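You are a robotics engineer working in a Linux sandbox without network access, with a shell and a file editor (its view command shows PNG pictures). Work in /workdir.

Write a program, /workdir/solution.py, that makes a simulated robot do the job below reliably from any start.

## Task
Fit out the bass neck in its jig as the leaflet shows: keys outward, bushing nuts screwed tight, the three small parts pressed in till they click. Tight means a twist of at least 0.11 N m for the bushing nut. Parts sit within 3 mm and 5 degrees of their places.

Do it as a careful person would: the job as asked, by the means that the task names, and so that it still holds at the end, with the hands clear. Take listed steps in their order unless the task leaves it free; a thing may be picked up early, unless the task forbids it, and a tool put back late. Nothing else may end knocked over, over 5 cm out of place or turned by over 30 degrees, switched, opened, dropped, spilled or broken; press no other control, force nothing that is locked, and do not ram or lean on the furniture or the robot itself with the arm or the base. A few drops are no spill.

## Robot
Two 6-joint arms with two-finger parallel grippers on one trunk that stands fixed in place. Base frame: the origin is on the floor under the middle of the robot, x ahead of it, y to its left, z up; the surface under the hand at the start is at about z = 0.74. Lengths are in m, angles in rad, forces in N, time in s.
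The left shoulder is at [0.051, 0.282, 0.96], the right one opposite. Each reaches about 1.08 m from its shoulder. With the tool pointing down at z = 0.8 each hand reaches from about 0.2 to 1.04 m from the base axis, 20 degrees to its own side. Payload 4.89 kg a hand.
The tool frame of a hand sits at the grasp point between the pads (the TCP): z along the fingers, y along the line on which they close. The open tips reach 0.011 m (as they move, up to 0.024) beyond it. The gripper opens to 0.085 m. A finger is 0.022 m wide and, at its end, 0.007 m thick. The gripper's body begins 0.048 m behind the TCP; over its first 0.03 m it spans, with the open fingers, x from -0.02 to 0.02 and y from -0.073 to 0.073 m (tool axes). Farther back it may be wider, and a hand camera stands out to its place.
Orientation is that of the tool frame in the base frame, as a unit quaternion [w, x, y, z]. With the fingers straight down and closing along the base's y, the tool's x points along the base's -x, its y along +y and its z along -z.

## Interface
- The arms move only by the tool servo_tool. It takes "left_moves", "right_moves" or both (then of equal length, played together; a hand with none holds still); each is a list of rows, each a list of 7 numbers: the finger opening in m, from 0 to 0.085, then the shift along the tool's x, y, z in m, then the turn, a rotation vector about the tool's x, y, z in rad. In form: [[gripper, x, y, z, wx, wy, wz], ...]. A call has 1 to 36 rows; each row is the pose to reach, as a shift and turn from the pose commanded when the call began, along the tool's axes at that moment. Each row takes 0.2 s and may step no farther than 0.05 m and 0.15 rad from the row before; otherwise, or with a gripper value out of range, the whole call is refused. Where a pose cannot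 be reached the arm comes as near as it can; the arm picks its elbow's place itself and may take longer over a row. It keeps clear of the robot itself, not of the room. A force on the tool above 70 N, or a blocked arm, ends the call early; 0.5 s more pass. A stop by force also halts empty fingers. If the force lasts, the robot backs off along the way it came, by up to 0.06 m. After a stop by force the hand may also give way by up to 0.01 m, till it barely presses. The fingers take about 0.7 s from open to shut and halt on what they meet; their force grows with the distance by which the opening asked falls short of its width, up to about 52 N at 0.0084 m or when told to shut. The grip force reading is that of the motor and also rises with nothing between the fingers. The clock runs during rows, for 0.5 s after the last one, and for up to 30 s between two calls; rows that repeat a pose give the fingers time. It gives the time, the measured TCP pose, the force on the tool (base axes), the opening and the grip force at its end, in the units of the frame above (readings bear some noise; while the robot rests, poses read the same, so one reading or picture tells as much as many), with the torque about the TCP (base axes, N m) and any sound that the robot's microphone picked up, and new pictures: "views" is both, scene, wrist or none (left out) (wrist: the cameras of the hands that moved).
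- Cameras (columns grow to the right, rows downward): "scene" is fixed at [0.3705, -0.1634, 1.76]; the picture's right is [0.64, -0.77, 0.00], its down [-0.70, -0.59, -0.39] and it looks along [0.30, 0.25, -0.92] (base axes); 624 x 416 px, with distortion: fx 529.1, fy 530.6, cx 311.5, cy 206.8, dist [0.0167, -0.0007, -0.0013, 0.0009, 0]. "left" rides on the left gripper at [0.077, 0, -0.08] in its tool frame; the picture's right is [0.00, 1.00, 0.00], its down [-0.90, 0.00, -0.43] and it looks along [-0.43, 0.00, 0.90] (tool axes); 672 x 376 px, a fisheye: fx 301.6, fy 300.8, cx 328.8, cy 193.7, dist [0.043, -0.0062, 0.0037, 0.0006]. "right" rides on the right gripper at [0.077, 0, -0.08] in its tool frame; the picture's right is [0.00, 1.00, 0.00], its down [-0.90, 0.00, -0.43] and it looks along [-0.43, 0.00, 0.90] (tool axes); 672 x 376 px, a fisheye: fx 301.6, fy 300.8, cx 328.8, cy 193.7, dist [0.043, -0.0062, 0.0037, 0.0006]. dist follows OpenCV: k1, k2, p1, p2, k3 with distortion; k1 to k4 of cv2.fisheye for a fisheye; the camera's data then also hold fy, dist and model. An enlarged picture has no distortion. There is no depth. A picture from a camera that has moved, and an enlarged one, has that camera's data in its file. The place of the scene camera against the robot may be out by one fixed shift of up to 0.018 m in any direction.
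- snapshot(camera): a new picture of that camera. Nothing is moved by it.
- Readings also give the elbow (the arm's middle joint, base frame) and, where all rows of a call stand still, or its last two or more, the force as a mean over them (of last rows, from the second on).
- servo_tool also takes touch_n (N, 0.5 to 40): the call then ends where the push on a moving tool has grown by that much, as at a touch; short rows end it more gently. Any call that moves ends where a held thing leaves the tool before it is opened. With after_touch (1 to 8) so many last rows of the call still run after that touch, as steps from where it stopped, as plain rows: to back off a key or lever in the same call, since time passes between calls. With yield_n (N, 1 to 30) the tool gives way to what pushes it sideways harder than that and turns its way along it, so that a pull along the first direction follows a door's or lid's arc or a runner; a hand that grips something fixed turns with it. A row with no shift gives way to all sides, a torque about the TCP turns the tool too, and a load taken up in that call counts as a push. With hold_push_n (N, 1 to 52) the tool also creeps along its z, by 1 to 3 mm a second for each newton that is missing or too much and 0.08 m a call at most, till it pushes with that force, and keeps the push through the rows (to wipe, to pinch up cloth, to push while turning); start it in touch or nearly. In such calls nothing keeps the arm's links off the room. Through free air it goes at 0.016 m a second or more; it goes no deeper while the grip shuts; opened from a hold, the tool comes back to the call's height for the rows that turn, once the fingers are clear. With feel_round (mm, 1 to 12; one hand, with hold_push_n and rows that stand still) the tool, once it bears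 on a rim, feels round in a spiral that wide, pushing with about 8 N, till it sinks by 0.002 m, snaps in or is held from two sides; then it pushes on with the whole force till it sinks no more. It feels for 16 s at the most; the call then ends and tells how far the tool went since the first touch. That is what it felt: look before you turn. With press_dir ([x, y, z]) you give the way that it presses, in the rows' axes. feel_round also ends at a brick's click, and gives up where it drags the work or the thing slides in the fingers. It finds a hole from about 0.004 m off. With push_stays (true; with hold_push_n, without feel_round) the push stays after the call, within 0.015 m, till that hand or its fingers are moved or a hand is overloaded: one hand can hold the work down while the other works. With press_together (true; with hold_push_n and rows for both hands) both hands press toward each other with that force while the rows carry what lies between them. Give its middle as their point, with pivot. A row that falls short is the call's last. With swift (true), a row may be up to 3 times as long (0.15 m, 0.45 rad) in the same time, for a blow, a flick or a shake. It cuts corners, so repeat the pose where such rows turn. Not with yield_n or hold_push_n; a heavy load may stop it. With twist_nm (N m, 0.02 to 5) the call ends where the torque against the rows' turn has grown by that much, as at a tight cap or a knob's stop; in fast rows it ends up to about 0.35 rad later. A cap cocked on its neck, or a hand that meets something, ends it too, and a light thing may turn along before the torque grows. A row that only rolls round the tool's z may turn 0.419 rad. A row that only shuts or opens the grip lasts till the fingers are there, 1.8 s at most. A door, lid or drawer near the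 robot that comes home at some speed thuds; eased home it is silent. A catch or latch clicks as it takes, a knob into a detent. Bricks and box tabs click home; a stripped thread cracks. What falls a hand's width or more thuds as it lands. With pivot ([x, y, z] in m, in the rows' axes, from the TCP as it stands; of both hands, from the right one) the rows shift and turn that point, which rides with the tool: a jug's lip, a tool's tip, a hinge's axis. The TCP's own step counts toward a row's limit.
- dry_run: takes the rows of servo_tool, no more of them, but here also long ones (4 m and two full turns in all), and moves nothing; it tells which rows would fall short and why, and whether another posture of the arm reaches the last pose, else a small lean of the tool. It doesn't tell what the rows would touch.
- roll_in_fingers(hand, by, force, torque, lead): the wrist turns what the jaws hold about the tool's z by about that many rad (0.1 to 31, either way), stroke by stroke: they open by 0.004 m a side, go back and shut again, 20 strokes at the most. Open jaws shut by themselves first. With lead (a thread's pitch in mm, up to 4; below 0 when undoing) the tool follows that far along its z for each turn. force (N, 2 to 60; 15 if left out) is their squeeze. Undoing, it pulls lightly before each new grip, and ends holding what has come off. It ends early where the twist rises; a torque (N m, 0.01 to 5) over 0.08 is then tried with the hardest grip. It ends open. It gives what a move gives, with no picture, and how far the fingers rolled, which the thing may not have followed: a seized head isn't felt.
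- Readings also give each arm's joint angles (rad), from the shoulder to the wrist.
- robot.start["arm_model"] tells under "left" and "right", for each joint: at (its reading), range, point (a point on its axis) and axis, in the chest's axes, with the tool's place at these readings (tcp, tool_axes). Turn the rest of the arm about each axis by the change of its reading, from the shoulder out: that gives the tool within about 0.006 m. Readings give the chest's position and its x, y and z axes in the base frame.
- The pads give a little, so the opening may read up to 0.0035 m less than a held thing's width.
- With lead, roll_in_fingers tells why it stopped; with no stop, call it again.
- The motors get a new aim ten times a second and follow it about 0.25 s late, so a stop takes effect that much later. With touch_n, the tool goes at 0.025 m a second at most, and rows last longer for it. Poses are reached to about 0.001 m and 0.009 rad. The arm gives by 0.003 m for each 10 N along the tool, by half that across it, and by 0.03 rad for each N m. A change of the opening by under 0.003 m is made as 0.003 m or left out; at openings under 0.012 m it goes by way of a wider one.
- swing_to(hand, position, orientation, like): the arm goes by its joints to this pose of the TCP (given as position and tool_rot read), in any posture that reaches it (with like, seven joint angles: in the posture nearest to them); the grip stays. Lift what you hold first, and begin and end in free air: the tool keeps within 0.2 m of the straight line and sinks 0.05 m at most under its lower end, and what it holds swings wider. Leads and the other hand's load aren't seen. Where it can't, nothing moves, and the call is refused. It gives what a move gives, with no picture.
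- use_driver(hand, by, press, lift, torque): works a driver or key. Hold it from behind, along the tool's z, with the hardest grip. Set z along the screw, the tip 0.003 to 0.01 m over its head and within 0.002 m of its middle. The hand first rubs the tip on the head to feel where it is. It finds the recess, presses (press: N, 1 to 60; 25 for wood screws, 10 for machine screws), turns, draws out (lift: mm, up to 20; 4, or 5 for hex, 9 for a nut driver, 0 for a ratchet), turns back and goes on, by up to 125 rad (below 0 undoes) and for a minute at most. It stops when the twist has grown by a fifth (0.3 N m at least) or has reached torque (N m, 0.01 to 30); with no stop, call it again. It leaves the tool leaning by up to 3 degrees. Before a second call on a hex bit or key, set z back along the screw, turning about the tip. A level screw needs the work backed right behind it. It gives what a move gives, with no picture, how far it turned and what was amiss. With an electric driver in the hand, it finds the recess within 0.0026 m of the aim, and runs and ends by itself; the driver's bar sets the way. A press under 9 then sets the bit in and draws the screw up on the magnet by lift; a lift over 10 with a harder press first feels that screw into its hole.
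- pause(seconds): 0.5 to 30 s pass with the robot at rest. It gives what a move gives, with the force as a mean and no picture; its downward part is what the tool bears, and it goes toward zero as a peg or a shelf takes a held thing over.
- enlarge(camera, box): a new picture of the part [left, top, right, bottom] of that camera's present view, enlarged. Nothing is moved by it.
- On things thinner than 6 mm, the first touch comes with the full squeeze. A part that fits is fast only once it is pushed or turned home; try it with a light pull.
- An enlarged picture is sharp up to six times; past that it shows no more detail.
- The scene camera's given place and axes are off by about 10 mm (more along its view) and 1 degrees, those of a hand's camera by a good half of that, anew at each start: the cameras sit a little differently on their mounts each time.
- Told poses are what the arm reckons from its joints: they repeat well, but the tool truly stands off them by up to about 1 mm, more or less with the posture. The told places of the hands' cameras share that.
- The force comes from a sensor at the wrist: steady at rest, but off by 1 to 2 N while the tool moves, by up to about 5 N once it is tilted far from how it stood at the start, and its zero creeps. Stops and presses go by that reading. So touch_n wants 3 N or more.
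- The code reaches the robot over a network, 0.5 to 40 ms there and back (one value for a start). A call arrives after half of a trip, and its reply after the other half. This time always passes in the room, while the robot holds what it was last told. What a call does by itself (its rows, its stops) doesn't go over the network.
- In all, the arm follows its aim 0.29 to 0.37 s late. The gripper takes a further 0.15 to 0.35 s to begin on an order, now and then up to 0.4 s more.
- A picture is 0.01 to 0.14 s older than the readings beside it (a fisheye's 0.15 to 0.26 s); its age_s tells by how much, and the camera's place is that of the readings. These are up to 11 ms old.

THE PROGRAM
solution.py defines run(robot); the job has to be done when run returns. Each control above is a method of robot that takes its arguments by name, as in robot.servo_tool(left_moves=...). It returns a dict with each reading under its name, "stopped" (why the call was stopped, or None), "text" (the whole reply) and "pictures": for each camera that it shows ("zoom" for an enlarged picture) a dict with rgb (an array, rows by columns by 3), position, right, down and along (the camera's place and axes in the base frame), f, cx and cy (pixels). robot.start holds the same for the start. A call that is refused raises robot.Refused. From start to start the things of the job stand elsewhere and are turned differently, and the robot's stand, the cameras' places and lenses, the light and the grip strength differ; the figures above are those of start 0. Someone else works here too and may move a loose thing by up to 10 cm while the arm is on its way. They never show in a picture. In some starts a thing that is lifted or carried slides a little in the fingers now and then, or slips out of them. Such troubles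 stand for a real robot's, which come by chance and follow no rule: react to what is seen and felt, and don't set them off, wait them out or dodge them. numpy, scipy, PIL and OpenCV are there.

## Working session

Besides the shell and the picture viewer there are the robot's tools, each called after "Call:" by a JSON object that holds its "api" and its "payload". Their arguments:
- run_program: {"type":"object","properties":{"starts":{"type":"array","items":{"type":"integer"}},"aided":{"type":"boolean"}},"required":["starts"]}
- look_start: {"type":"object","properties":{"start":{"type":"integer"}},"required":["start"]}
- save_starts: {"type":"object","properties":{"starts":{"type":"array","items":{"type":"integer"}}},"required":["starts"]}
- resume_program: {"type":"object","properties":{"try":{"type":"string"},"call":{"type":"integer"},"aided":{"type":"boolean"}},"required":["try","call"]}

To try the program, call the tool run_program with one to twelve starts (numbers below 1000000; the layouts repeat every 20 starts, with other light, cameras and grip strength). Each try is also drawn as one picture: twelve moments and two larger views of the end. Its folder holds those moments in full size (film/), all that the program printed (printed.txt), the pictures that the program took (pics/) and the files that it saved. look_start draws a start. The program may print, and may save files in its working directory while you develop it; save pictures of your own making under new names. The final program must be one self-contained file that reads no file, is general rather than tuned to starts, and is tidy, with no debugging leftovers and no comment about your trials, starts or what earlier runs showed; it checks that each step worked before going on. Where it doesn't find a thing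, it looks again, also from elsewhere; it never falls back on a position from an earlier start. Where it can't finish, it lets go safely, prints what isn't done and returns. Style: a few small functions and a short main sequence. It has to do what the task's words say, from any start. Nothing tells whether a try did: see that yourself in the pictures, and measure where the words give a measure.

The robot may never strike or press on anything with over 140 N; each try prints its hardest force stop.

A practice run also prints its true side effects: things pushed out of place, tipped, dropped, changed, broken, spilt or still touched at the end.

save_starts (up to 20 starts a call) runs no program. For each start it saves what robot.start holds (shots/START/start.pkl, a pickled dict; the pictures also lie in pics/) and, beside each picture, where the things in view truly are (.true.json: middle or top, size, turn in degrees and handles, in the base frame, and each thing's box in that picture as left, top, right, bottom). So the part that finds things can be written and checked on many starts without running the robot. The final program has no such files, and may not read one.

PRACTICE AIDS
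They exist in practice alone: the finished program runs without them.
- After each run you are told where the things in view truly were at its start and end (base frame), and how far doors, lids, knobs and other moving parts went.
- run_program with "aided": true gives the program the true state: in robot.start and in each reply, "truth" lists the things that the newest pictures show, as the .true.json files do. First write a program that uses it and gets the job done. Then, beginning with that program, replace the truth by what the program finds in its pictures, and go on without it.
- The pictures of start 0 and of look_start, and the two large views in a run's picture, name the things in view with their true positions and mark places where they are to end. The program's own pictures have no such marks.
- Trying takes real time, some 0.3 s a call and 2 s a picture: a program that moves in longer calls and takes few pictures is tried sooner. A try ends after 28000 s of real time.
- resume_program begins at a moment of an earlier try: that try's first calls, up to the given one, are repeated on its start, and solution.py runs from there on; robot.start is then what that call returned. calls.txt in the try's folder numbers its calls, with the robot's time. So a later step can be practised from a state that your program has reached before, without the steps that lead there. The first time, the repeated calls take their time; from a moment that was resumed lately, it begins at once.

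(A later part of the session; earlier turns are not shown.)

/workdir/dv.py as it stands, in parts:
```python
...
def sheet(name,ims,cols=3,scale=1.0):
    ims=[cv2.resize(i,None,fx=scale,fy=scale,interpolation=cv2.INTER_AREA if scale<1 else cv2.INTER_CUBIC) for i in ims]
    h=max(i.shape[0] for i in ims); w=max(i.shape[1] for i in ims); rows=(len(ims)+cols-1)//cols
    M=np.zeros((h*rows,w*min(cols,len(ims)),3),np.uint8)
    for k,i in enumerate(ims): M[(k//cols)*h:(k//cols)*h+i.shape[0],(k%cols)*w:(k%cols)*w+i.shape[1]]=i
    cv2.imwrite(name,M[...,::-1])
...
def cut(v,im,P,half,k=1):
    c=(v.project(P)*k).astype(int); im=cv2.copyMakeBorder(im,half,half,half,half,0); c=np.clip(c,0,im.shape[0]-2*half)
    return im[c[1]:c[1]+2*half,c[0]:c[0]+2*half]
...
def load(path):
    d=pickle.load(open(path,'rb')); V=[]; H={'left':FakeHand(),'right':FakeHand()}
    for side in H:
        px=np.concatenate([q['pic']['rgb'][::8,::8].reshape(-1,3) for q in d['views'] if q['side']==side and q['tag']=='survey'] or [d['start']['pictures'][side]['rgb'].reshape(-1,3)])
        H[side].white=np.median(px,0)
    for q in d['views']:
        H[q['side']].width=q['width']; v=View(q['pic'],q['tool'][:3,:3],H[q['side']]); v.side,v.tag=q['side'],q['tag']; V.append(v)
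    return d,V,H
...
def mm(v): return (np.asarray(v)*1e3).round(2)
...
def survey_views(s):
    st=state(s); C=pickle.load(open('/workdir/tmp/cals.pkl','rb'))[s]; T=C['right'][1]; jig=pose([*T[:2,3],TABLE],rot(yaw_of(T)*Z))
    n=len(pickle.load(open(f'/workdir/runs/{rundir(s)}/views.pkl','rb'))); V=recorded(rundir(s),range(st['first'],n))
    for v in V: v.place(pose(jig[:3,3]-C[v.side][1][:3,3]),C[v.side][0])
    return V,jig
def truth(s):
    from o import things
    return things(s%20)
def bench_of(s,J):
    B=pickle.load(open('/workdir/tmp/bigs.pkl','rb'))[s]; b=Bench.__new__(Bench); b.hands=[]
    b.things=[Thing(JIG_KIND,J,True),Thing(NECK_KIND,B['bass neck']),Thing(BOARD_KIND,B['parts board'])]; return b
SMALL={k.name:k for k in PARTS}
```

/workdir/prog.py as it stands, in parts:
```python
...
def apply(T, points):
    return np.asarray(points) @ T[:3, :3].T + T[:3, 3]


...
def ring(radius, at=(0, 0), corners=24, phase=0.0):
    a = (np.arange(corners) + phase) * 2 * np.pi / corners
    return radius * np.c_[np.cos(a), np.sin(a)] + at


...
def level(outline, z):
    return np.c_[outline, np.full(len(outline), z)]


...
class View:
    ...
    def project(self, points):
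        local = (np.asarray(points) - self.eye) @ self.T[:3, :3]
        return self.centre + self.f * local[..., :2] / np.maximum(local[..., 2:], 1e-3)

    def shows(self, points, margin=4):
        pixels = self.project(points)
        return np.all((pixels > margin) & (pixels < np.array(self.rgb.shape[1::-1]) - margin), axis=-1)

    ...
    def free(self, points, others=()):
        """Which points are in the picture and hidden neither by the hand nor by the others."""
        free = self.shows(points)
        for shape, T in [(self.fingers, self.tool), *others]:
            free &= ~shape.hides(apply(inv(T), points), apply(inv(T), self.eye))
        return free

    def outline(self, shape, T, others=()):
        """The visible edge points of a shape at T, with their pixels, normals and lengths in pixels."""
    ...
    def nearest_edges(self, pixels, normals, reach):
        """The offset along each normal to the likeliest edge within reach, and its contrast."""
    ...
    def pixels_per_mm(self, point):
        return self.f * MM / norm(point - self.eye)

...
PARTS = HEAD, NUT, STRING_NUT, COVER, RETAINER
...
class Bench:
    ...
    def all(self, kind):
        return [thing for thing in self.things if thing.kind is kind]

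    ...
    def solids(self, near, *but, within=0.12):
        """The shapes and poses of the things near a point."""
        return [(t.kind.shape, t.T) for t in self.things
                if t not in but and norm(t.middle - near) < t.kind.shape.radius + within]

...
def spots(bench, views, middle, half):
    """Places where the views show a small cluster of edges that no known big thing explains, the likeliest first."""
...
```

```bash
cd /workdir && cat dv.py dev_common.py dev_h.py dev_d.py dev_e.py dev_f.py dev_g.py dev_collect.py t2.py t3.py; tail -30 tmp/t2.log
```

```text
"dev helpers"
import pickle, json, time
import numpy as np, cv2
from prog import *
np.set_printoptions(suppress=True,precision=4,linewidth=170)
def sheet(name,ims,cols=3,scale=1.0):
    ims=[cv2.resize(i,None,fx=scale,fy=scale,interpolation=cv2.INTER_AREA if scale<1 else cv2.INTER_CUBIC) for i in ims]
    h=max(i.shape[0] for i in ims); w=max(i.shape[1] for i in ims); rows=(len(ims)+cols-1)//cols
    M=np.zeros((h*rows,w*min(cols,len(ims)),3),np.uint8)
    for k,i in enumerate(ims): M[(k//cols)*h:(k//cols)*h+i.shape[0],(k%cols)*w:(k%cols)*w+i.shape[1]]=i
    cv2.imwrite(name,M[...,::-1])
def draw(v,items,k=1,im=None,others=()):
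    im=cv2.resize(v.rgb,None,fx=k,fy=k,interpolation=cv2.INTER_CUBIC) if im is None else im
    cols=[(255,0,255),(0,255,0),(0,255,255),(255,255,0),(255,80,0)]
    for n,(shape,T) in enumerate(items):
        for p in v.outline(shape,T,others)[1]: cv2.circle(im,tuple(int(round(16*((c+.5)*k-.5))) for c in p),9,cols[n%5],-1,cv2.LINE_AA,4)
    return im
def cut(v,im,P,half,k=1):
    c=(v.project(P)*k).astype(int); im=cv2.copyMakeBorder(im,half,half,half,half,0); c=np.clip(c,0,im.shape[0]-2*half)
    return im[c[1]:c[1]+2*half,c[0]:c[0]+2*half]
class FakeHand:
    def __init__(s): s.world,s.mount,s.white,s.width=np.eye(4),np.zeros(6),np.ones(3),.085
def load(path):
    d=pickle.load(open(path,'rb')); V=[]; H={'left':FakeHand(),'right':FakeHand()}
    for side in H:
        px=np.concatenate([q['pic']['rgb'][::8,::8].reshape(-1,3) for q in d['views'] if q['side']==side and q['tag']=='survey'] or [d['start']['pictures'][side]['rgb'].reshape(-1,3)])
        H[side].white=np.median(px,0)
    for q in d['views']:
        H[q['side']].width=q['width']; v=View(q['pic'],q['tool'][:3,:3],H[q['side']]); v.side,v.tag=q['side'],q['tag']; V.append(v)
    return d,V,H
def recorded(run,idx=None):
    R=pickle.load(open(f'/workdir/runs/{run}/views.pkl','rb')); out=[]
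    for i in (range(len(R)) if idx is None else idx):
        q=R[i]; h=FakeHand(); h.__dict__.update(q); C=q['told_tool']@q['on_tool']
        v=View(dict(rgb=cv2.imread(f'/workdir/runs/{run}/v{i:03d}.png')[...,::-1].copy(),f=q['f'],cx=q['centre'][0],cy=q['centre'][1],position=C[:3,3],right=C[:3,0],down=C[:3,1],along=C[:3,2]),q['told_tool'][:3,:3],h)
        v.side,v.target,v.span,v.n,v.call=q['side'],q['target'],q['span'],i,q['call']; out.append(v)
    return out
import glob,sys
sys.path.insert(0,'/workdir/tmp')
def rundir(s): return [p.split('/')[-1] for p in sorted(glob.glob(f'/workdir/runs/02[01]_start{s}'))][0]
def state(s): return pickle.load(open(f'/workdir/runs/{rundir(s)}/state.pkl','rb'))
def cal_views(s,side):
    R=pickle.load(open(f'/workdir/runs/{rundir(s)}/views.pkl','rb')); st=state(s)
    idx=[i for i in range(st['first']) if R[i]['side']==side]; V=recorded(rundir(s),idx)
    for v in V: v.white=[h['white'] for h in st['hands'] if h['side']==side][0]
    return V
def mm(v): return (np.asarray(v)*1e3).round(2)
def pp(T): return f"{mm(T[:3,3])} yaw {np.degrees(yaw_of(T)):.2f} tilt {np.degrees(tilt_of(T)):.2f}"
def survey_views(s):
    st=state(s); C=pickle.load(open('/workdir/tmp/cals.pkl','rb'))[s]; T=C['right'][1]; jig=pose([*T[:2,3],TABLE],rot(yaw_of(T)*Z))
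    n=len(pickle.load(open(f'/workdir/runs/{rundir(s)}/views.pkl','rb'))); V=recorded(rundir(s),range(st['first'],n))
    for v in V: v.place(pose(jig[:3,3]-C[v.side][1][:3,3]),C[v.side][0])
    return V,jig
def truth(s):
    from o import things
    return things(s%20)
def bench_of(s,J):
    B=pickle.load(open('/workdir/tmp/bigs.pkl','rb'))[s]; b=Bench.__new__(Bench); b.hands=[]
    b.things=[Thing(JIG_KIND,J,True),Thing(NECK_KIND,B['bass neck']),Thing(BOARD_KIND,B['parts board'])]; return b
SMALL={k.name:k for k in PARTS}
import sys, pickle; sys.path.insert(0,'/workdir')
from devrun import Counted
from dv import sheet, draw, cut
KINDS={k.name:k for k in (JIG_KIND,BOARD_KIND,NECK_KIND,HEAD,NUT,STRING_NUT,COVER,RETAINER)}
def save_state(b,name):
    pickle.dump(dict(hands=[{k:v for k,v in h.__dict__.items() if k!='robot'} for h in b.hands],things=[(t.kind.name,t.T,t.fitted) for t in b.things]),open(f'/workdir/tmp/{name}.pkl','wb'))
    print('saved',name,'at call',b.hands[0].robot.n)
def load_state(robot,name):
    d=pickle.load(open(f'/workdir/tmp/{name}.pkl','rb')); b=Bench.__new__(Bench); b.hands=[]
    robot.start=pickle.load(open('/workdir/tmp/start_%s.pkl'%name.split('_')[0],'rb'))
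    for q in d['hands']:
        h=Hand.__new__(Hand); h.__dict__.update(q); h.robot=robot; b.hands.append(h)
    b.things=[Thing(KINDS[n],T,f) for n,T,f in d['things']]
    return b
def mm(v): return (np.asarray(v)*1e3).round(2)
def pp(T): return f"{mm(T[:3,3])} yaw {np.degrees(yaw_of(T)):.2f} tilt {np.degrees(tilt_of(T)):.2f}"
def force(h): return h.read('contact_force').round(1)
import json
def truth_things(start):
    sys.path.insert(0,'/workdir/tmp'); from o import things
    out=[]
    for t in things(start%20):
        k=KINDS.get(t['name'])
        if k is None: continue
        R=rot(np.radians(t['yaw'])*Z)@rot(np.radians(t['tilt'])*Y)
        out.append(Thing(k,pose(np.array(t['centre'])-R@k.shape.middle,R)))
    return out
NS=[0]
def snap(name,views,items,half=None,P=None,others=()):
    ims=[draw(v,items,others=others) for v in views]
    NS[0]+=1; sheet(f'd{NS[0]:02d}_{name}.png',ims,len(ims))
REC=[]
_look=Hand.look
def _rec(self,target,span):
    v=_look(self,target,span); v.side=self.side
    cv2.imwrite(f'v{len(REC):03d}.png',v.rgb[...,::-1],[cv2.IMWRITE_PNG_COMPRESSION,1])
    REC.append(dict(f=v.f,centre=v.centre,told_tool=v.told_tool,on_tool=v.on_tool,width=self.width,white=self.white,world=self.world,mount=self.mount,side=self.side,target=np.array(target),span=span,call=self.robot.n))
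    v.n=len(REC)-1; pickle.dump(REC,open('views.pkl','wb')); return v
Hand.look=_rec
exec(open("/workdir/dev_common.py").read())
HOVER=TABLE+.1
def over(T): return raised(T,max(0,HOVER-T[2,3]))
def examine(b,h,thing,T):
    side=[over(T@pose(R=rot(a*Z))) for a in (1.57,-1.57)]
    side=min([S for S in side if h.reaches(S)],key=lambda S:abs(h.coordinates(S)[6]-h.coordinates(T)[6])+.1*abs(h.coordinates(S)[6]))
    views=[]
    for S in (side,over(T)):
        b.go(h,S); views.append(h.look(thing.middle,2*thing.kind.shape.radius+.03))
    sh=thing.kind.shape; oth=b.solids(thing.middle,thing)
    c=[thing.T]+[thing.T@pose(sh.middle,rot(np.pi*Z))@pose(-sh.middle)]
    c=[refine(views,sh,refine(views,sh,U,others=oth),LYING+[0,0,1.5*MM,0,0,0],(1,.7,.4,.3),oth) for U in c]
    e=[evidence(views,sh,U,oth) for U in c]; U=c[int(np.argmax(e))]
    0 and print('  examine',np.round(e,2),pp(U),'shift',mm(apply(U,sh.middle)-thing.middle)); snap('ex',views,[(sh,U)]); thing.T=U
def pick(b,h,thing,G,squeeze=4):
    w=thing.kind.width*MM; h.opening=w+.014
    T=thing.T@G; h.move(raised(T,.02),step=.02); h.settle(raised(T,.012))
    ok=h.shift(-.012*Z,touch_n=5)
    0 and print('  down',ok,h.reply['stopped'],mm(h.T[:3,3]-T[:3,3]),force(h))
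    h.grip(w-squeeze*MM); print('  grip',mm(h.width),h.read('grip_force'),force(h))
    g=inv(h.T)@thing.T; g[1,3]=0
    h.shift(.03*Z); return g
def in_hand(b,h,thing,g,base,span):
    sh=thing.kind.shape; v=h.look(apply(h.T@g,sh.middle*[0,0,.5]),span); oth=b.solids(thing.middle,thing)
    pad=h.T@pose(.012*Z)
    poses=[pad@pose(R=rot([0,p,y]))@inv(pad)@h.T@g for p in (0,-.08,.08,-.16,.16) for y in (0,-.07,.07)]
    c=scan([v],sh,poses,np.arange(-.008,.008,.0005)[:,None]*h.T[:3,0],oth)
    c=[refine([v],sh,U,np.array([3*MM,.5*MM,.3*MM,.004,.03,.1]),(1,.7,.4,.3),oth,frame=pad) for U in [h.T@g]+[U for _,U in c[:3]]]
    e=[evidence([v],sh,U,oth,.3) for U in c]; U=c[int(np.argmax(e))]
    B=refine([v],base.kind.shape,base.T,np.array([2*MM,2*MM,.05*MM,1e-4,1e-4,.005]),(1.5,1,.6,.4),b.solids(thing.middle,thing,base)+[(sh,U)],frame=pose(U[:3,3]))
    g2=inv(h.T)@U; d=g2@inv(g)
    print('  in hand',v.n,np.round(e,2),'d',mm(g2[:3,3]-g[:3,3]),mm(rotvec(d)),'base d',mm(apply(B@inv(base.T),U[:3,3])-U[:3,3]),'e %.2f'%evidence([v],base.kind.shape,B,[(sh,U)]))
    snap('hand',[v],[(sh,U),(base.kind.shape,B)]); return g2,B
def extra(r): return [l for l in r['text'].split('\n') if not l.startswith(('left_','right_','chest','time_s'))]
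exec(open('/workdir/dev_h.py').read())
def run(robot):
    robot=Counted(robot); b=Bench(robot); L,R=b.hands
    pickle.dump(dict(robot.start),open('/workdir/tmp/start_s0.pkl','wb'))
    b.go(L,aim(np.array([.62,.1,TABLE]),.4,0,.2)); v=L.look([.62,.1,TABLE],.55); v.white=np.median(v.rgb.reshape(-1,3),0)
    J=spot_jig(v,[.62,.1],.35); P=J[:3,3]+24*MM*Z; jig=None
    for h in (L,R):
        views=[]; y=h.heading(tool_pose(P)); b.park(b.other(h))
        poses=[tool_pose(P+.2*Z,y+a) for a in (2.35,.8,-.8,-2.35)]+[tool_pose(P+.05*Z,y+a) for a in (-2.35,-.8,.8,2.35)]
        poses+=[tool_pose(P+.13*Z+d*Y,y) for d in (-.09,.09)]+[aim(P,.24,y+a,.8) for a in (-.7,.7)]
        for k,T in enumerate(poses):
            if not h.reaches(T): print('skip',k); continue
            if k==0: b.go(h,T)
            else: h.move(T,rest=2)
            views.append(h.look(P,.25))
        h.white=np.median(np.concatenate([v.rgb[::8,::8].reshape(-1,3) for v in views[:4]]),0)
        for v in views: v.white=L.white if 0 else np.median(v.rgb[::8,::8].reshape(-1,3)*0+robot.start['pictures'][h.side]['rgb'][94:280,200:470].reshape(-1,3).mean(0),0)
        h.mount,T=calibrate(views,J); print(h.side,mm(h.mount),pp(T),h.white,views[0].white)
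        if jig is None: jig=pose([*T[:2,3],TABLE],rot(yaw_of(T)*Z))
        h.world=pose(jig[:3,3]-T[:3,3])
    b.things=[Thing(JIG_KIND,jig)]
    save_state(b,'s0_cal')
    jig=b.things[0]; b.things+=truth_things(0)
    for thing,(x,y),miss in zip(b.all(HEAD),POSTS,np.zeros((4,3))):
        seat=pose([x*MM,y*MM,18*MM],rot((y<0)*np.pi*Z)); h=L if thing.T[1,3]>0 else R
        examine(b,h,thing,tool_pose(thing.T[:3,3],h.heading(thing.T@tool_pose((0,0,0)))))
        def cost(G):
            A,B=thing.T@G,jig.T@seat@G
            if not h.reaches(A,B): return 9
            return -50*min(b.clearance(A,.025,thing),b.clearance(B,.025,thing),.008)+.05*(abs(h.coordinates(A)[6])+abs(h.coordinates(B)[6]))+.2*max(0,G[1,0])
        G=min(HEAD.grips(),key=cost); print(h.side,'yaw',np.degrees(yaw_of(G@pose(R=DOWN))),cost(G))
        b.go(h,over(thing.T@G)); g=pick(b,h,thing,G)
        b.go(h,raised(jig.T@seat@inv(g),.065)); h.move(raised(jig.T@seat@inv(g),.014),step=.02,rest=2)
        g,B=in_hand(b,h,thing,g,jig,.13)
        goal=B@seat@inv(g); h.settle(pose(miss)@raised(goal,.008)); print('  hover',mm(h.T[:3,3]-goal[:3,3]),mm(rotvec(h.T@inv(goal))),force(h))
        ok=h.shift(-.010*Z,step=.002,touch_n=4); print('  in',ok,mm(h.T[:3,3]-goal[:3,3]),force(h))
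        if h.T[2,3]-goal[2,3]>.003:
            in_hand(b,h,thing,g,jig,.13); t=h.reply['time_s']
            h.play([h.commanded]*2,hold_push_n=10,feel_round=4); print('  felt',h.reply['text'][-300:],h.reply['time_s']-t,mm(h.T[:3,3]-goal[:3,3]),force(h)); h.commanded=h.told
            in_hand(b,h,thing,g,jig,.13)
        h.grip(.025); h.shift(.04*Z); thing.T=jig.T@seat; thing.fitted=True
        v=h.look(thing.middle,.13); U=refine([v],HEAD.shape,thing.T); print('  after',pp(inv(thing.T)@U),evidence([v],HEAD.shape,U)); snap('after',[v],[(HEAD.shape,thing.T),(JIG,jig.T)])
    save_state(b,'s0_heads')

    neck=b.all(NECK_KIND)[0]; h=R; sh=NECK
    views=[]
    for x in (.02,.2,.36):
        P=apply(neck.T,[x,0,.02]); b.go(h,aim(P,.25,0,.45)); views.append(h.look(P,.25))
    neck.T=refine(views,sh,neck.T,reaches=(4,3,2,1,.6,.4)); print('neck',pp(neck.T),evidence(views,sh,neck.T)); snap('neck',views,[(sh,neck.T)])
    save_state(b,'s0_neck0')
exec(open('/workdir/dev_h.py').read())
def run(robot):
    robot=Counted(robot); b=load_state(robot,'s0_neck0'); L,R=b.hands; jig=b.things[0]; neck=b.all(NECK_KIND)[0]; h=R; sh=NECK
    neck.T=pose([.8607,.0456,.7405],rot(np.radians(-92.25)*Z)); seat=pose([0,0,.032])
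    G=min(NECK_KIND.grips(),key=lambda G:abs(h.coordinates(neck.T@G)[6])); print(yaw_of(G@pose(R=DOWN)),h.reaches(neck.T@G,jig.T@seat@G))
    T=neck.T@G; h.opening=.07; b.go(h,over(T)); h.settle(raised(T,.02)); print(h.shift(-.02*Z,touch_n=5),force(h),h.read('wrist_torque'))
    h.grip(0); print('grip',h.width,h.read('grip_force'),force(h),h.read('wrist_torque'))
    g=inv(h.T)@neck.T
    def held(g):
        v=h.look(apply(h.T,[.025,0,0]),.2)
        U=refine([v],sh,h.T@g,np.array([3*MM,1*MM,2*MM,.02,.05,.02]),(2,1.2,.7,.4,.3),frame=h.T); g2=inv(v.tool)@U
        print(' held',v.n,round(evidence([v],sh,U),2),mm((g2@inv(g))[:3,3]),mm(rotvec(g2@inv(g)))); snap('neckhand',[v],[(sh,U),(JIG,jig.T)]); return g2
    g=held(g)
    h.shift(.03*Z); h.play([h.commanded]*3); print('lifted',force(h),h.read('wrist_torque'),h.T[:3,3]); g=held(g)
    h.move(raised(h.T,.08),step=.02); goal=jig.T@seat@inv(g); h.move(raised(goal,.08),raised(goal,.047),step=.02,rest=2); g=held(g)
    goal=jig.T@seat@inv(g); h.settle(raised(goal,.045)); print('hover',pp(inv(jig.T)@h.T@g))
    ok=h.shift(-.048*Z,step=.004,touch_n=6); print('down',ok,pp(inv(jig.T)@h.T@g),force(h),h.read('wrist_torque')); g=held(g)
    h.grip(.07); h.shift(.06*Z); neck.T=jig.T@seat
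    views=[]
    for x in (.38,.03):
        P=apply(neck.T,[x,0,.02]); b.go(h,aim(P,.2,0,.3)); views.append(h.look(P,.2))
    neck.T=refine(views,sh,neck.T,LOOSE,(3,2,1,.6,.4),b.solids(neck.middle,neck)); print('neck',pp(inv(jig.T)@neck.T),evidence(views,sh,neck.T)); snap('neck',views,[(sh,neck.T)])
    save_state(b,'s0_neck')
exec(open('/workdir/dev_h.py').read())
def extra(r): return [l for l in r['text'].split('\n') if not l.startswith(('left_','right_','chest','time_s'))]
def run(robot):
    robot=Counted(robot); b=load_state(robot,'s0_neck'); L,R=b.hands; jig=b.things[0]; neck=b.all(NECK_KIND)[0]
    neck.T=jig.T@pose([0,.0007,.032]); nuts=b.all(NUT)
    for k,(thing,(x,y)) in enumerate(zip(nuts[:2],POSTS)):
        h=L; seat=pose([x*MM,y*MM,9.7*MM])
        examine(b,h,thing,tool_pose(thing.T[:3,3],h.heading(thing.T@tool_pose((0,0,0)))))
        G=min(NUT.grips(),key=lambda G:-50*min(b.clearance(thing.T@G,.03,thing),.008)+.05*abs(h.coordinates(thing.T@G)[6]))
        b.go(h,over(thing.T@G)); g=pick(b,h,thing,G)
        P=(neck.T@seat)[:3,3]; seat=inv(neck.T)@tool_pose(P+G[2,3]*Z,-.5)@inv(G)
        b.go(h,raised(neck.T@seat@inv(g),.036))
        g,B=in_hand(b,h,thing,g,neck,.1)
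        goal=B@seat@inv(g); h.settle(raised(goal,.032)); print('  hover',mm(h.T[:3,3]-goal[:3,3]),force(h))
        ok=h.shift(-.034*Z,step=.004,touch_n=4); print('  on',ok,mm(h.T[:3,3]-goal[:3,3]),force(h)); g,B=in_hand(b,h,thing,g,neck,.1)
        save_state(b,f's0_nut{k}')
        for n in range(5):
            t=h.reply['time_s']; h.reply=robot.roll_in_fingers(hand=h.side,by=6.28 if k==0 else 31,lead=1.0,torque=.16); h.commanded=h.told
            print('  roll',round(h.reply['time_s']-t),mm(h.T[:3,3]-goal[:3,3]),round(yaw_of(h.T@inv(goal)),2),force(h),h.width,extra(h.reply))
            if n==0: print({k:v for k,v in h.reply.items() if not k.startswith(('left_','right_','chest','text'))})
            v=h.look(P,.08); U=refine([v],NUT.shape,scan([v],NUT.shape,[B@seat@pose(R=rot(a*Z)) for a in np.arange(0,1.05,.1)],np.arange(-.002,.012,.0005)[:,None]*Z)[0][1],np.array([.0003,.0003,.003,.01,.01,.3]),(1,.6,.4))
            print('   nut',pp(inv(B@seat)@U),round(evidence([v],NUT.shape,U),2)); snap('roll',[v],[(NUT.shape,U)])
            if 'twist' in h.reply['text'].split('chest axes')[-1] and 'no stop' not in h.reply['text']: break
        h.opening=.03; h.shift(.05*Z); thing.T=B@seat
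    save_state(b,'s0_nuts2')
exec(open('/workdir/dev_h.py').read())
def run(robot):
    robot=Counted(robot); b=load_state(robot,'s0_neck'); L,R=b.hands; jig=b.things[0]; neck=b.all(NECK_KIND)[0]
    neck.T=jig.T@pose([0,.0007,.032]); h=L
    P=apply(neck.T,[.07,0,.0143]); views=[]
    for y in (-.8,.8):
        b.go(h,tool_pose(P+.07*Z,y)); views.append(h.look(P,.13))
    neck.T=refine(views,NECK,neck.T,np.array([2*MM,2*MM,2*MM,.003,.003,.01]),(1.5,1,.6,.4,.3),b.solids(P,neck),frame=pose(P)); print('neck',pp(inv(jig.T)@neck.T),evidence(views,NECK,neck.T))
    for k,(kind,seat) in enumerate(((COVER,pose([.081,0,.0093])),(RETAINER,pose([.052,0,.0063])))):
        thing=b.all(kind)[0]
        examine(b,h,thing,tool_pose(thing.T[:3,3],h.heading(thing.T@tool_pose((0,0,0))))); print(pp(thing.T))
        if kind is RETAINER: thing.T=pose(thing.T[:3,3],jig.T[:3,:3])
        G=min(kind.grips(),key=lambda G:-50*min(b.clearance(thing.T@G,.036,thing),b.clearance(neck.T@seat@G,.036,thing,neck),.008)+.05*abs(h.coordinates(thing.T@G)[6])+.05*abs(h.coordinates(neck.T@seat@G)[6]))
        if kind is RETAINER: G=kind.grips()[0]
        print(kind.name,'yaw',np.degrees(yaw_of(G@pose(R=DOWN))),b.clearance(thing.T@G,.036,thing))
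        b.go(h,over(thing.T@G)); g=pick(b,h,thing,G,30)
        b.go(h,raised(neck.T@seat@inv(g),.045)); h.move(raised(neck.T@seat@inv(g),.018),step=.02,rest=2)
        g,B=in_hand(b,h,thing,g,neck,.1)
        goal=B@seat@inv(g); h.settle(raised(goal,.011)); print('  hover',mm(h.T[:3,3]-goal[:3,3]),force(h))
        ok=h.shift(-.012*Z,step=.001,touch_n=4); print('  on',ok,mm(h.T[:3,3]-goal[:3,3]),force(h),extra(h.reply)[:-1]); in_hand(b,h,thing,g,neck,.1)
        for n in (3,6,10,20,30,45):
            h.play([h.commanded]*6,hold_push_n=n); h.commanded=h.told; print('  push',n,mm(h.T[:3,3]-goal[:3,3]),force(h),h.read('mean force'),extra(h.reply)[1:],[k for k in h.reply if not k.startswith(('left','right','chest'))])
        in_hand(b,h,thing,g,neck,.1)
        h.grip(kind.width*MM+.01); h.shift(.025*Z)
        def measure():
            v=h.look((B@seat)[:3,3],.08); sh=kind.shape
            U=refine([v],sh,scan([v],sh,[B@seat],np.arange(-.002,.008,.0005)[:,None]*Z)[0][1],np.array([.0002,.0002,.003,.03,.03,.05]),(1,.6,.4))
            print('   part',pp(inv(B@seat)@U),round(evidence([v],sh,U),2)); snap('part',[v],[(sh,U)])
        measure(); h.grip(0); top=apply(B@seat,[0,0,kind.shape.points[:,2].max()])
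        T=pose(top+.024*Z,h.T[:3,:3]); h.settle(raised(T,.01)); print('  touch',h.shift(-.012*Z,step=.002,touch_n=4),mm(h.T[:3,3]-T[:3,3]),extra(h.reply)[:-1])
        for n in (10,30,48):
            h.play([h.commanded]*6,hold_push_n=n); h.commanded=h.told; print('  push',n,mm(h.T[:3,3]-T[:3,3]),force(h),h.read('mean force'),extra(h.reply)[1:])
        h.shift(.025*Z); h.grip(.035); measure(); thing.T=B@seat
    save_state(b,'s0_small')
    h.grip(.04)
    for pitch in (0,-.45,.45,.75,.95):
        T=tool_pose([.45,.25,TABLE],.3,pitch); T=raised(T,.0223*np.cos(pitch)); b.go(h,raised(T,.03))
        h.shift(-.034*Z,step=.002,touch_n=4); h.play([h.commanded]*5,hold_push_n=4,press_dir=list(h.T[2,:3]*-1)); h.commanded=h.told
        print('corner',pitch,mm(apply(h.T,[0,0,.0223])[2]-TABLE),force(h)); h.shift(.03*Z)
exec(open('/workdir/dev_common.py').read())
def run(robot):
    robot=Counted(robot); b=Bench(robot)
    pickle.dump({k:v for k,v in robot.start.items() if k!='truth'},open('start.pkl','wb'))
    for h in b.hands[::-1]:
        find_jig(b,h); print(h.side,mm(h.mount),mm(h.world[:3,3]),h.white,len(REC))
    print(pp(b.things[0].T)); n=len(REC); survey(b); print('survey',n,len(REC),robot.n)
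    pickle.dump(dict(first=n,n=robot.n,hands=[{k:v for k,v in h.__dict__.items() if k!='robot'} for h in b.hands],things=[(t.kind.name,t.T,t.fitted) for t in b.things]),open('state.pkl','wb'))
from dv import *
from multiprocessing import Pool
def one(s):
    V,J=survey_views(s); b=bench_of(s,J); t0=time.time()
    P,L=spots(b,V,J[:3,3]+[-.03,-.14,.01],(.33,.5)); out=[]
    for p,l in list(zip(P,L))[:40]:
        for k in PARTS:
            e,sc,T=identify(b,V,k,p,min(k.shape.radius-.004,.02),k.lies if k in (NUT,STRING_NUT) else k.lies[:1])
            if T is None: continue
            c=apply(T,k.shape.middle); tr=min([t for t in truth(s) if t['name'] in SMALL],key=lambda t:norm(c-t['centre']))
            out.append((k.name,e,sc,T,p,l,tr['name'],norm(c-tr['centre'])))
    print(s,len(P),round(time.time()-t0),end=' | ')
    for k in PARTS:
        g=[o for o in out if o[0]==k.name]; good=[]
        for t in truth(s):
            if t['name']==k.name:
                q=[o for o in g if norm(apply(o[3],k.shape.middle)-t['centre'])<.005]; good.append(max([(o[1],o[2]) for o in q] or [(0,0)]))
        bad=[(o[1],o[2],o[6][:4] if o[7]<.04 else '') for o in g if not(o[6]==k.name and o[7]<.005)]
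        w=max(bad or [(0,0,'')])
        print('%s %.2f/%.2f vs %.2f/%.2f%s'%(k.name[:4],*min(good),*w),end=' | ')
    print(flush=True); return out
if __name__=='__main__':
    cv2.setNumThreads(1); S=[int(a) for a in sys.argv[1:]] or range(20,40)
    pickle.dump(dict(zip(S,Pool(2).map(one,S,1))),open('tmp/ident.pkl','wb'))
from dv import *
D=pickle.load(open('tmp/ident.pkl','rb')); ims=[]
def tile(V,k,T,txt):
    c=apply(T,k.shape.middle); v=min([v for v in V if v.shows(c)],key=lambda v:norm(v.project(c)-v.centre))
    im=cut(v,draw(v,[(k.shape,T)],2),c,75,2).copy(); cv2.putText(im,txt,(2,12),0,.42,(0,255,0)); return im
for s in D:
    V,J=survey_views(s); row=[]
    for k,n in ((NUT,3),(STRING_NUT,2),(COVER,1),(RETAINER,1)):
        g=sorted([o for o in D[s] if o[0]==k.name and not(o[6]==k.name and o[7]<.005)],key=lambda o:-o[2]-o[1])[:n]
        row+=[tile(V,k,o[3],f'{k.name[:4]} {o[1]:.2f} {o[2]:.2f}') for o in g]
    g=sorted([o for o in D[s] if o[0] in(NUT.name,STRING_NUT.name) and o[6]==o[0] and o[7]<.015],key=lambda o:o[2]+o[1])[:3]
    row+=[tile(V,SMALL[o[0]],o[3],f'TRUE {o[1]:.2f} {o[2]:.2f}') for o in g]; ims+=row
sheet('tmp/m.png',ims,10,1)
20 113 102 | mach 0.60/0.36 vs 0.48/0.17 | bush 0.68/0.42 vs 0.59/0.29 | stri 0.58/0.43 vs 0.81/0.35 | trus 0.75/0.49 vs 0.55/0.36 | stri 0.75/0.59 vs 0.54/0.22 | 
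21 124 105 | mach 0.61/0.43 vs 0.48/0.19 | bush 0.61/0.29 vs 0.56/0.22 | stri 0.75/0.42 vs 0.83/0.40 | trus 0.80/0.52 vs 0.68/0.34 | stri 0.00/0.00 vs 0.57/0.14 | 
23 109 102 | mach 0.59/0.38 vs 0.50/0.17 | bush 0.69/0.43 vs 0.51/0.21mach | stri 0.71/0.36 vs 0.79/0.29 | trus 0.75/0.54 vs 0.57/0.26 | stri 0.70/0.60 vs 0.59/0.25 | 
22 108 115 | mach 0.57/0.42 vs 0.49/0.18 | bush 0.75/0.39 vs 0.69/0.30 | stri 0.77/0.33 vs 0.90/0.18bush | trus 0.81/0.54 vs 0.69/0.35 | stri 0.82/0.57 vs 0.63/0.24 | 
24 111 104 | mach 0.52/0.37 vs 0.47/0.17 | bush 0.00/0.00 vs 0.58/0.20 | stri 0.62/0.38 vs 0.74/0.38 | trus 0.78/0.53 vs 0.61/0.30 | stri 0.78/0.63 vs 0.59/0.24 | 
25 107 100 | mach 0.59/0.32 vs 0.50/0.18 | bush 0.74/0.45 vs 0.68/0.34 | stri 0.75/0.46 vs 0.78/0.40 | trus 0.81/0.49 vs 0.67/0.32 | stri 0.76/0.60 vs 0.61/0.20 | 
27 113 95 | mach 0.59/0.42 vs 0.45/0.18 | bush 0.59/0.25 vs 0.54/0.15 | stri 0.76/0.39 vs 0.77/0.42 | trus 0.73/0.46 vs 0.54/0.30 | stri 0.78/0.60 vs 0.55/0.24 | 
26 110 103 | mach 0.53/0.40 vs 0.46/0.17 | bush 0.70/0.35 vs 0.52/0.14 | stri 0.82/0.45 vs 0.82/0.31 | trus 0.72/0.53 vs 0.51/0.28 | stri 0.76/0.56 vs 0.54/0.20 | 
29 122 86 | mach 0.00/0.00 vs 0.47/0.16 | bush 0.00/0.00 vs 0.51/0.24 | stri 0.69/0.42 vs 0.87/0.30 | trus 0.68/0.50 vs 0.52/0.36 | stri 0.80/0.54 vs 0.50/0.21 | 
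28 104 100 | mach 0.57/0.38 vs 0.48/0.18 | bush 0.71/0.39 vs 0.58/0.23 | stri 0.67/0.37 vs 0.85/0.32 | trus 0.82/0.52 vs 0.56/0.30 | stri 0.77/0.62 vs 0.58/0.21 | 
30 125 95 | mach 0.54/0.44 vs 0.48/0.19 | bush 0.00/0.00 vs 0.64/0.29 | stri 0.59/0.36 vs 0.79/0.36 | trus 0.77/0.48 vs 0.61/0.36 | stri 0.00/0.00 vs 0.58/0.25 | 
31 119 98 | mach 0.55/0.39 vs 0.43/0.18 | bush 0.67/0.38 vs 0.50/0.28 | stri 0.70/0.37 vs 0.81/0.41 | trus 0.70/0.56 vs 0.64/0.31 | stri 0.66/0.58 vs 0.45/0.29bush | 
32 112 93 | mach 0.54/0.38 vs 0.51/0.21 | bush 0.71/0.46 vs 0.71/0.28 | stri 0.74/0.42 vs 0.78/0.38 | trus 0.82/0.55 vs 0.62/0.27 | stri 0.84/0.61 vs 0.56/0.33bush | 
33 113 85 | mach 0.59/0.39 vs 0.48/0.18 | bush 0.63/0.33 vs 0.69/0.32 | stri 0.00/0.00 vs 0.75/0.38 | trus 0.78/0.55 vs 0.65/0.36 | stri 0.79/0.57 vs 0.59/0.24 | 
34 110 86 | mach 0.60/0.37 vs 0.45/0.21 | bush 0.58/0.27 vs 0.54/0.25 | stri 0.82/0.44 vs 0.82/0.30 | trus 0.78/0.54 vs 0.60/0.32 | stri 0.75/0.62 vs 0.53/0.23 | 
35 113 92 | mach 0.58/0.40 vs 0.49/0.21 | bush 0.62/0.35 vs 0.71/0.28 | stri 0.79/0.40 vs 0.74/0.30 | trus 0.73/0.53 vs 0.65/0.17 | stri 0.71/0.59 vs 0.61/0.25 | 
36 103 99 | mach 0.56/0.43 vs 0.47/0.17 | bush 0.76/0.38 vs 0.62/0.27 | stri 0.79/0.45 vs 0.80/0.38 | trus 0.76/0.53 vs 0.62/0.32 | stri 0.77/0.60 vs 0.60/0.22 | 
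37 106 94 | mach 0.55/0.36 vs 0.46/0.19 | bush 0.68/0.43 vs 0.61/0.28 | stri 0.68/0.36 vs 0.85/0.28 | trus 0.75/0.48 vs 0.61/0.26 | stri 0.65/0.60 vs 0.52/0.20 | 
38 99 89 | mach 0.57/0.37 vs 0.47/0.17 | bush 0.69/0.41 vs 0.54/0.19 | stri 0.83/0.35 vs 0.75/0.33 | trus 0.81/0.55 vs 0.62/0.29 | stri 0.70/0.60 vs 0.52/0.35bush | 
39 109 85 | mach 0.56/0.41 vs 0.44/0.17 | bush 0.00/0.00 vs 0.54/0.27mach | stri 0.56/0.39 vs 0.76/0.38 | trus 0.68/0.53 vs 0.57/0.28 | stri 0.00/0.00 vs 0.53/0.20 | 
```

```bash
cd /workdir && cat tmp/o.py; cat > t10.py <<'E'
from dv import *
D=pickle.load(open('tmp/ident.pkl','rb')); ims=[]
for s in D:
    V=None
    for t in truth(s):
        if t['name'] not in SMALL: continue
        k=SMALL[t['name']]
        q=[o for o in D[s] if o[0]==k.name and norm(apply(o[3],k.shape.middle)-t['centre'])<.005]
        if q: continue
        if V is None: V,J=survey_views(s); b=bench_of(s,J); P,L=spots(b,V,J[:3,3]+[-.03,-.14,.01],(.33,.5))
        c=np.array(t['centre']); i=np.argmin(norm((P-c)[:,:2],axis=1))
        near=sorted([(round(norm(apply(o[3],k.shape.middle)-c)*1e3,1),round(o[1],2),round(o[2],2)) for o in D[s] if o[0]==k.name])[:2]
        vs=[v for v in V if v.free(P[i]+level(ring(0.015, corners=4), 0)).all()]
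        print(s,k.name,mm(c-J[:3,3]),round(t['tilt']),'spot',i,mm(norm((P[i]-c)[:2])),round(L[i],2),near,len(vs))
        vs=sorted([v for v in V if v.shows(c)],key=lambda v:norm(v.project(c)-v.centre))[:2]
        ims+=[cut(v,cv2.resize(v.rgb,None,fx=2,fy=2),c,70,2) for v in vs]
sheet('tmp/m.png',ims,8)
E
python3 t10.py
```

```text
import json,numpy as np
def things(s):
    out={}
    for c in ('scene','left','right'):
        for t in json.load(open(f'/workdir/shots/{s}/pics/000_{c}.true.json'))['things']: out[(t['name'],tuple(t['centre']))]=t
    return [t for t in out.values() if 'size' in t]
if __name__=='__main__':
  small=('machine head','bushing nut','string nut','truss rod cover','string retainer')
  print({t['name']:t['size'] for s in range(20) for t in things(s) if t['name'] not in small})
  for s in range(20):
    T=things(s); row=[]
    for o in T:
        if o['name'] in small or o['name'] in('parts board',): continue
        a=np.radians(o['yaw']); R=np.array([[np.cos(a),np.sin(a)],[-np.sin(a),np.cos(a)]])
        ds=[(np.linalg.norm((abs(R@(np.array(p['centre'][:2])-o['centre'][:2]))-np.array(o['size'][:2])/2).clip(0)),p['name']) for p in T if p['name'] in small]
        d,n=min(ds)
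        if d<.11: row.append(f"{o['name'][:18]}:{d*1e3:.0f}({n[:8]})")
    print(s,len([p for p in T if p['name'] in small]),row)
21 string retainer [-250.    228.62    9.  ] 0 spot 2 3.29 0.47 [(np.float64(100.9), np.float64(0.44), np.float64(0.32)), (np.float64(147.5), np.float64(0.41), np.float64(0.29))] 1
24 bushing nut [-172.21   71.55    8.  ] 0 spot 0 4.79 0.53 [(np.float64(96.1), np.float64(0.34), np.float64(0.18)), (np.float64(116.7), np.float64(0.43), np.float64(0.26))] 1
29 machine head [-242.37   72.72   26.  ] 0 spot 2 22.85 0.47 [(np.float64(16.3), np.float64(0.26), np.float64(0.15)), (np.float64(126.6), np.float64(0.6), np.float64(0.41))] 1
29 bushing nut [ 59.63 145.72  20.  ] 0 spot 52 15.39 0.19 [(np.float64(80.0), np.float64(0.64), np.float64(0.36)), (np.float64(112.7), np.float64(0.34), np.float64(0.16))] 4
30 bushing nut [  0.65 104.63  20.  ] 0 spot 84 1.52 0.13 [(np.float64(150.6), np.float64(0.77), np.float64(0.34)), (np.float64(162.3), np.float64(0.35), np.float64(0.17))] 3
30 string retainer [-261.35   70.63    9.  ] 0 spot 2 2.72 0.48 [(np.float64(77.5), np.float64(0.34), np.float64(0.17)), (np.float64(94.1), np.float64(0.48), np.float64(0.29))] 1
33 string nut [-203.4    55.61    3.  ] 90 spot 8 14.83 0.38 [(np.float64(64.3), np.float64(0.32), np.float64(0.12)), (np.float64(97.4), np.float64(0.31), np.float64(0.14))] 1
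39 bushing nut [-164.82   61.01    8.  ] 0 spot 0 2.99 0.49 [(np.float64(153.5), np.float64(0.54), np.float64(0.27)), (np.float64(202.2), np.float64(0.34), np.float64(0.18))] 1
39 string retainer [-237.82   37.01    9.  ] 0 spot 4 3.7 0.46 [(np.float64(145.1), np.float64(0.39), np.float64(0.3)), (np.float64(185.5), np.float64(0.32), np.float64(0.2))] 1
```

View /workdir/tmp/m.png

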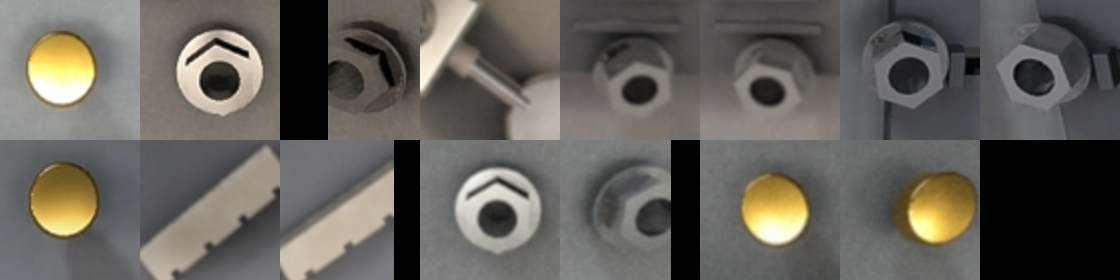

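```bash
cd /workdir && cat > t11.py <<'E'
from dv import *
from multiprocessing import Pool
D=pickle.load(open('tmp/ident.pkl','rb'))
def feats(V,b,k,T):
    sh=k.shape; c=apply(T,sh.middle); oth=b.solids(c,within=.05)
    vs=sorted([v for v in V if v.free(c+level(ring(.015,corners=4),0)).all()],key=lambda v:norm(v.project(c)-v.centre))[:4]
    ins=[];clut=[];S=np.zeros((2,2));W=np.zeros((2,2)); es=[]
    for v in vs:
        px=v.project(apply(T,sh.points)); m=np.zeros(v.rgb.shape[:2],np.uint8); cv2.fillConvexPoly(m,cv2.convexHull(px.astype(np.int32)),1)
        sc=v.pixels_per_mm(c); d=cv2.distanceTransform(1-m,cv2.DIST_L2,3)/sc
        ins.append(np.median(v.rgb[cv2.erode(m,np.ones((3,3)))>0],0)/v.white if m.sum()>30 else np.ones(3))
        du,dv=(cv2.Sobel(v.image,-1,j,1-j,scale=.25) for j in (1,0)); g=np.sum(du*du+dv*dv,2); g=g/(g+.5)
        for s2,T2 in oth:
            for p in v.outline(s2,T2)[1]: cv2.circle(d,(int(p[0]),int(p[1])),int(2.5*sc),99,-1)
        a=(d>2)&(d<9); clut.append(g[a].mean() if a.sum()>10 else 0)
        _,pixels,normals,length=v.outline(sh,T,oth); wide=max(1.5,.5*sc); off,con=v.nearest_edges(pixels,normals,wide)
        good=(con/.6).clip(0,1)*np.exp(-(off/wide)**2); es.append(length@good/(length.sum()+1e-9))
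    return np.median(ins,0) if ins else np.ones(3),np.mean(clut) if clut else 1,min(es or [0]),len(vs)
def one(s):
    V,J=survey_views(s); b=bench_of(s,J); out=[]
    for n,e,sc,T,p,l,tn,d in D[s]:
        if e<.45 or sc<.2: continue
        out.append((s,n,e,sc,l,tn==n and d<.005,tn if d<.04 else '',*feats(V,b,SMALL[n],T),T))
    return out
if __name__=='__main__':
    cv2.setNumThreads(1); F=sum(Pool(2).map(one,list(D),1),[]); pickle.dump(F,open('tmp/feats.pkl','wb'))
E
time python3 t11.py; cat > t12.py <<'E'
from dv import *
F=pickle.load(open('tmp/feats.pkl','rb'))
for k in PARTS:
    for name,sel in (('true',lambda f:f[5]),('onpart',lambda f:not f[5] and f[6]),('clutter',lambda f:not f[5] and not f[6])):
        A=np.array([[f[2],f[3],f[4],f[7].mean(),np.log(f[7][0]/f[7][2]),f[8],f[9]] for f in F if f[1]==k.name and sel(f)])
        if len(A): print(f'{k.name[:10]:10} {name:8} {len(A):4}',' | '.join('%s %.2f %.2f %.2f'%(n,*np.percentile(A[:,j],[0,50,100])) for j,n in enumerate(['e','sc','lump','lum','warm','clut','emin'])))
E
python3 t12.py
```

```text
machine he true       80 e 0.52 0.61 0.68 | sc 0.31 0.39 0.45 | lump 0.32 0.45 0.52 | lum 0.72 1.03 1.28 | warm -0.01 0.05 0.20 | clut 0.07 0.13 0.22 | emin 0.41 0.56 0.68
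machine he clutter     5 e 0.45 0.47 0.51 | sc 0.20 0.21 0.21 | lump 0.21 0.22 0.25 | lum 0.81 1.00 1.26 | warm 0.10 0.44 0.60 | clut 0.15 0.19 0.29 | emin 0.41 0.48 0.52
bushing nu true       76 e 0.51 0.76 0.86 | sc 0.23 0.39 0.48 | lump 0.25 0.45 0.55 | lum 0.59 0.90 2.02 | warm -0.25 0.02 0.20 | clut 0.05 0.15 0.31 | emin 0.32 0.70 0.83
bushing nu onpart     36 e 0.45 0.47 0.54 | sc 0.20 0.22 0.31 | lump 0.32 0.45 0.51 | lum 0.26 1.05 1.34 | warm -0.01 0.09 0.94 | clut 0.05 0.41 0.53 | emin 0.33 0.43 0.55
bushing nu clutter   117 e 0.45 0.50 0.71 | sc 0.20 0.25 0.39 | lump 0.21 0.27 0.34 | lum 0.38 1.03 1.95 | warm -0.53 0.08 0.70 | clut 0.16 0.31 0.57 | emin 0.24 0.47 0.71
string nut true       23 e 0.56 0.71 0.83 | sc 0.33 0.39 0.46 | lump 0.23 0.33 0.41 | lum 1.33 1.63 1.91 | warm 0.09 0.20 0.24 | clut 0.11 0.15 0.31 | emin 0.40 0.69 0.81
string nut onpart     69 e 0.45 0.49 0.64 | sc 0.20 0.22 0.40 | lump 0.25 0.44 0.51 | lum 0.28 0.86 1.72 | warm -0.74 0.06 0.64 | clut 0.12 0.33 0.45 | emin 0.28 0.41 0.65
string nut clutter   300 e 0.46 0.65 0.87 | sc 0.20 0.31 0.42 | lump 0.20 0.26 0.35 | lum 0.32 1.15 2.22 | warm -0.70 0.08 0.83 | clut 0.05 0.19 0.64 | emin 0.13 0.64 0.86
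truss rod  true       28 e 0.67 0.76 0.82 | sc 0.46 0.53 0.56 | lump 0.23 0.29 0.37 | lum 0.24 0.35 0.58 | warm -0.03 0.03 0.07 | clut 0.14 0.19 0.27 | emin 0.57 0.75 0.83
truss rod  onpart     29 e 0.45 0.47 0.52 | sc 0.21 0.24 0.29 | lump 0.25 0.42 0.51 | lum 0.63 0.99 1.94 | warm -0.02 0.08 0.17 | clut 0.18 0.30 0.38 | emin 0.25 0.44 0.50
truss rod  clutter    93 e 0.45 0.51 0.69 | sc 0.22 0.28 0.36 | lump 0.21 0.26 0.33 | lum 0.36 0.99 1.62 | warm -0.53 0.05 0.67 | clut 0.02 0.36 0.52 | emin 0.18 0.46 0.68
string ret true       17 e 0.65 0.76 0.84 | sc 0.54 0.60 0.63 | lump 0.29 0.46 0.51 | lum 0.68 0.94 1.84 | warm 0.56 1.11 1.28 | clut 0.09 0.15 0.23 | emin 0.55 0.77 0.86
string ret onpart     30 e 0.45 0.48 0.56 | sc 0.23 0.29 0.35 | lump 0.25 0.45 0.51 | lum 0.58 0.79 1.60 | warm -0.05 0.01 0.11 | clut 0.19 0.28 0.61 | emin 0.34 0.43 0.51
string ret clutter    29 e 0.45 0.54 0.63 | sc 0.20 0.23 0.26 | lump 0.21 0.25 0.30 | lum 0.35 0.64 1.40 | warm -0.47 0.22 0.43 | clut 0.41 0.54 0.62 | emin 0.32 0.51 0.61
real	0m36.322s
user	1m5.448s
sys	0m5.470s
```

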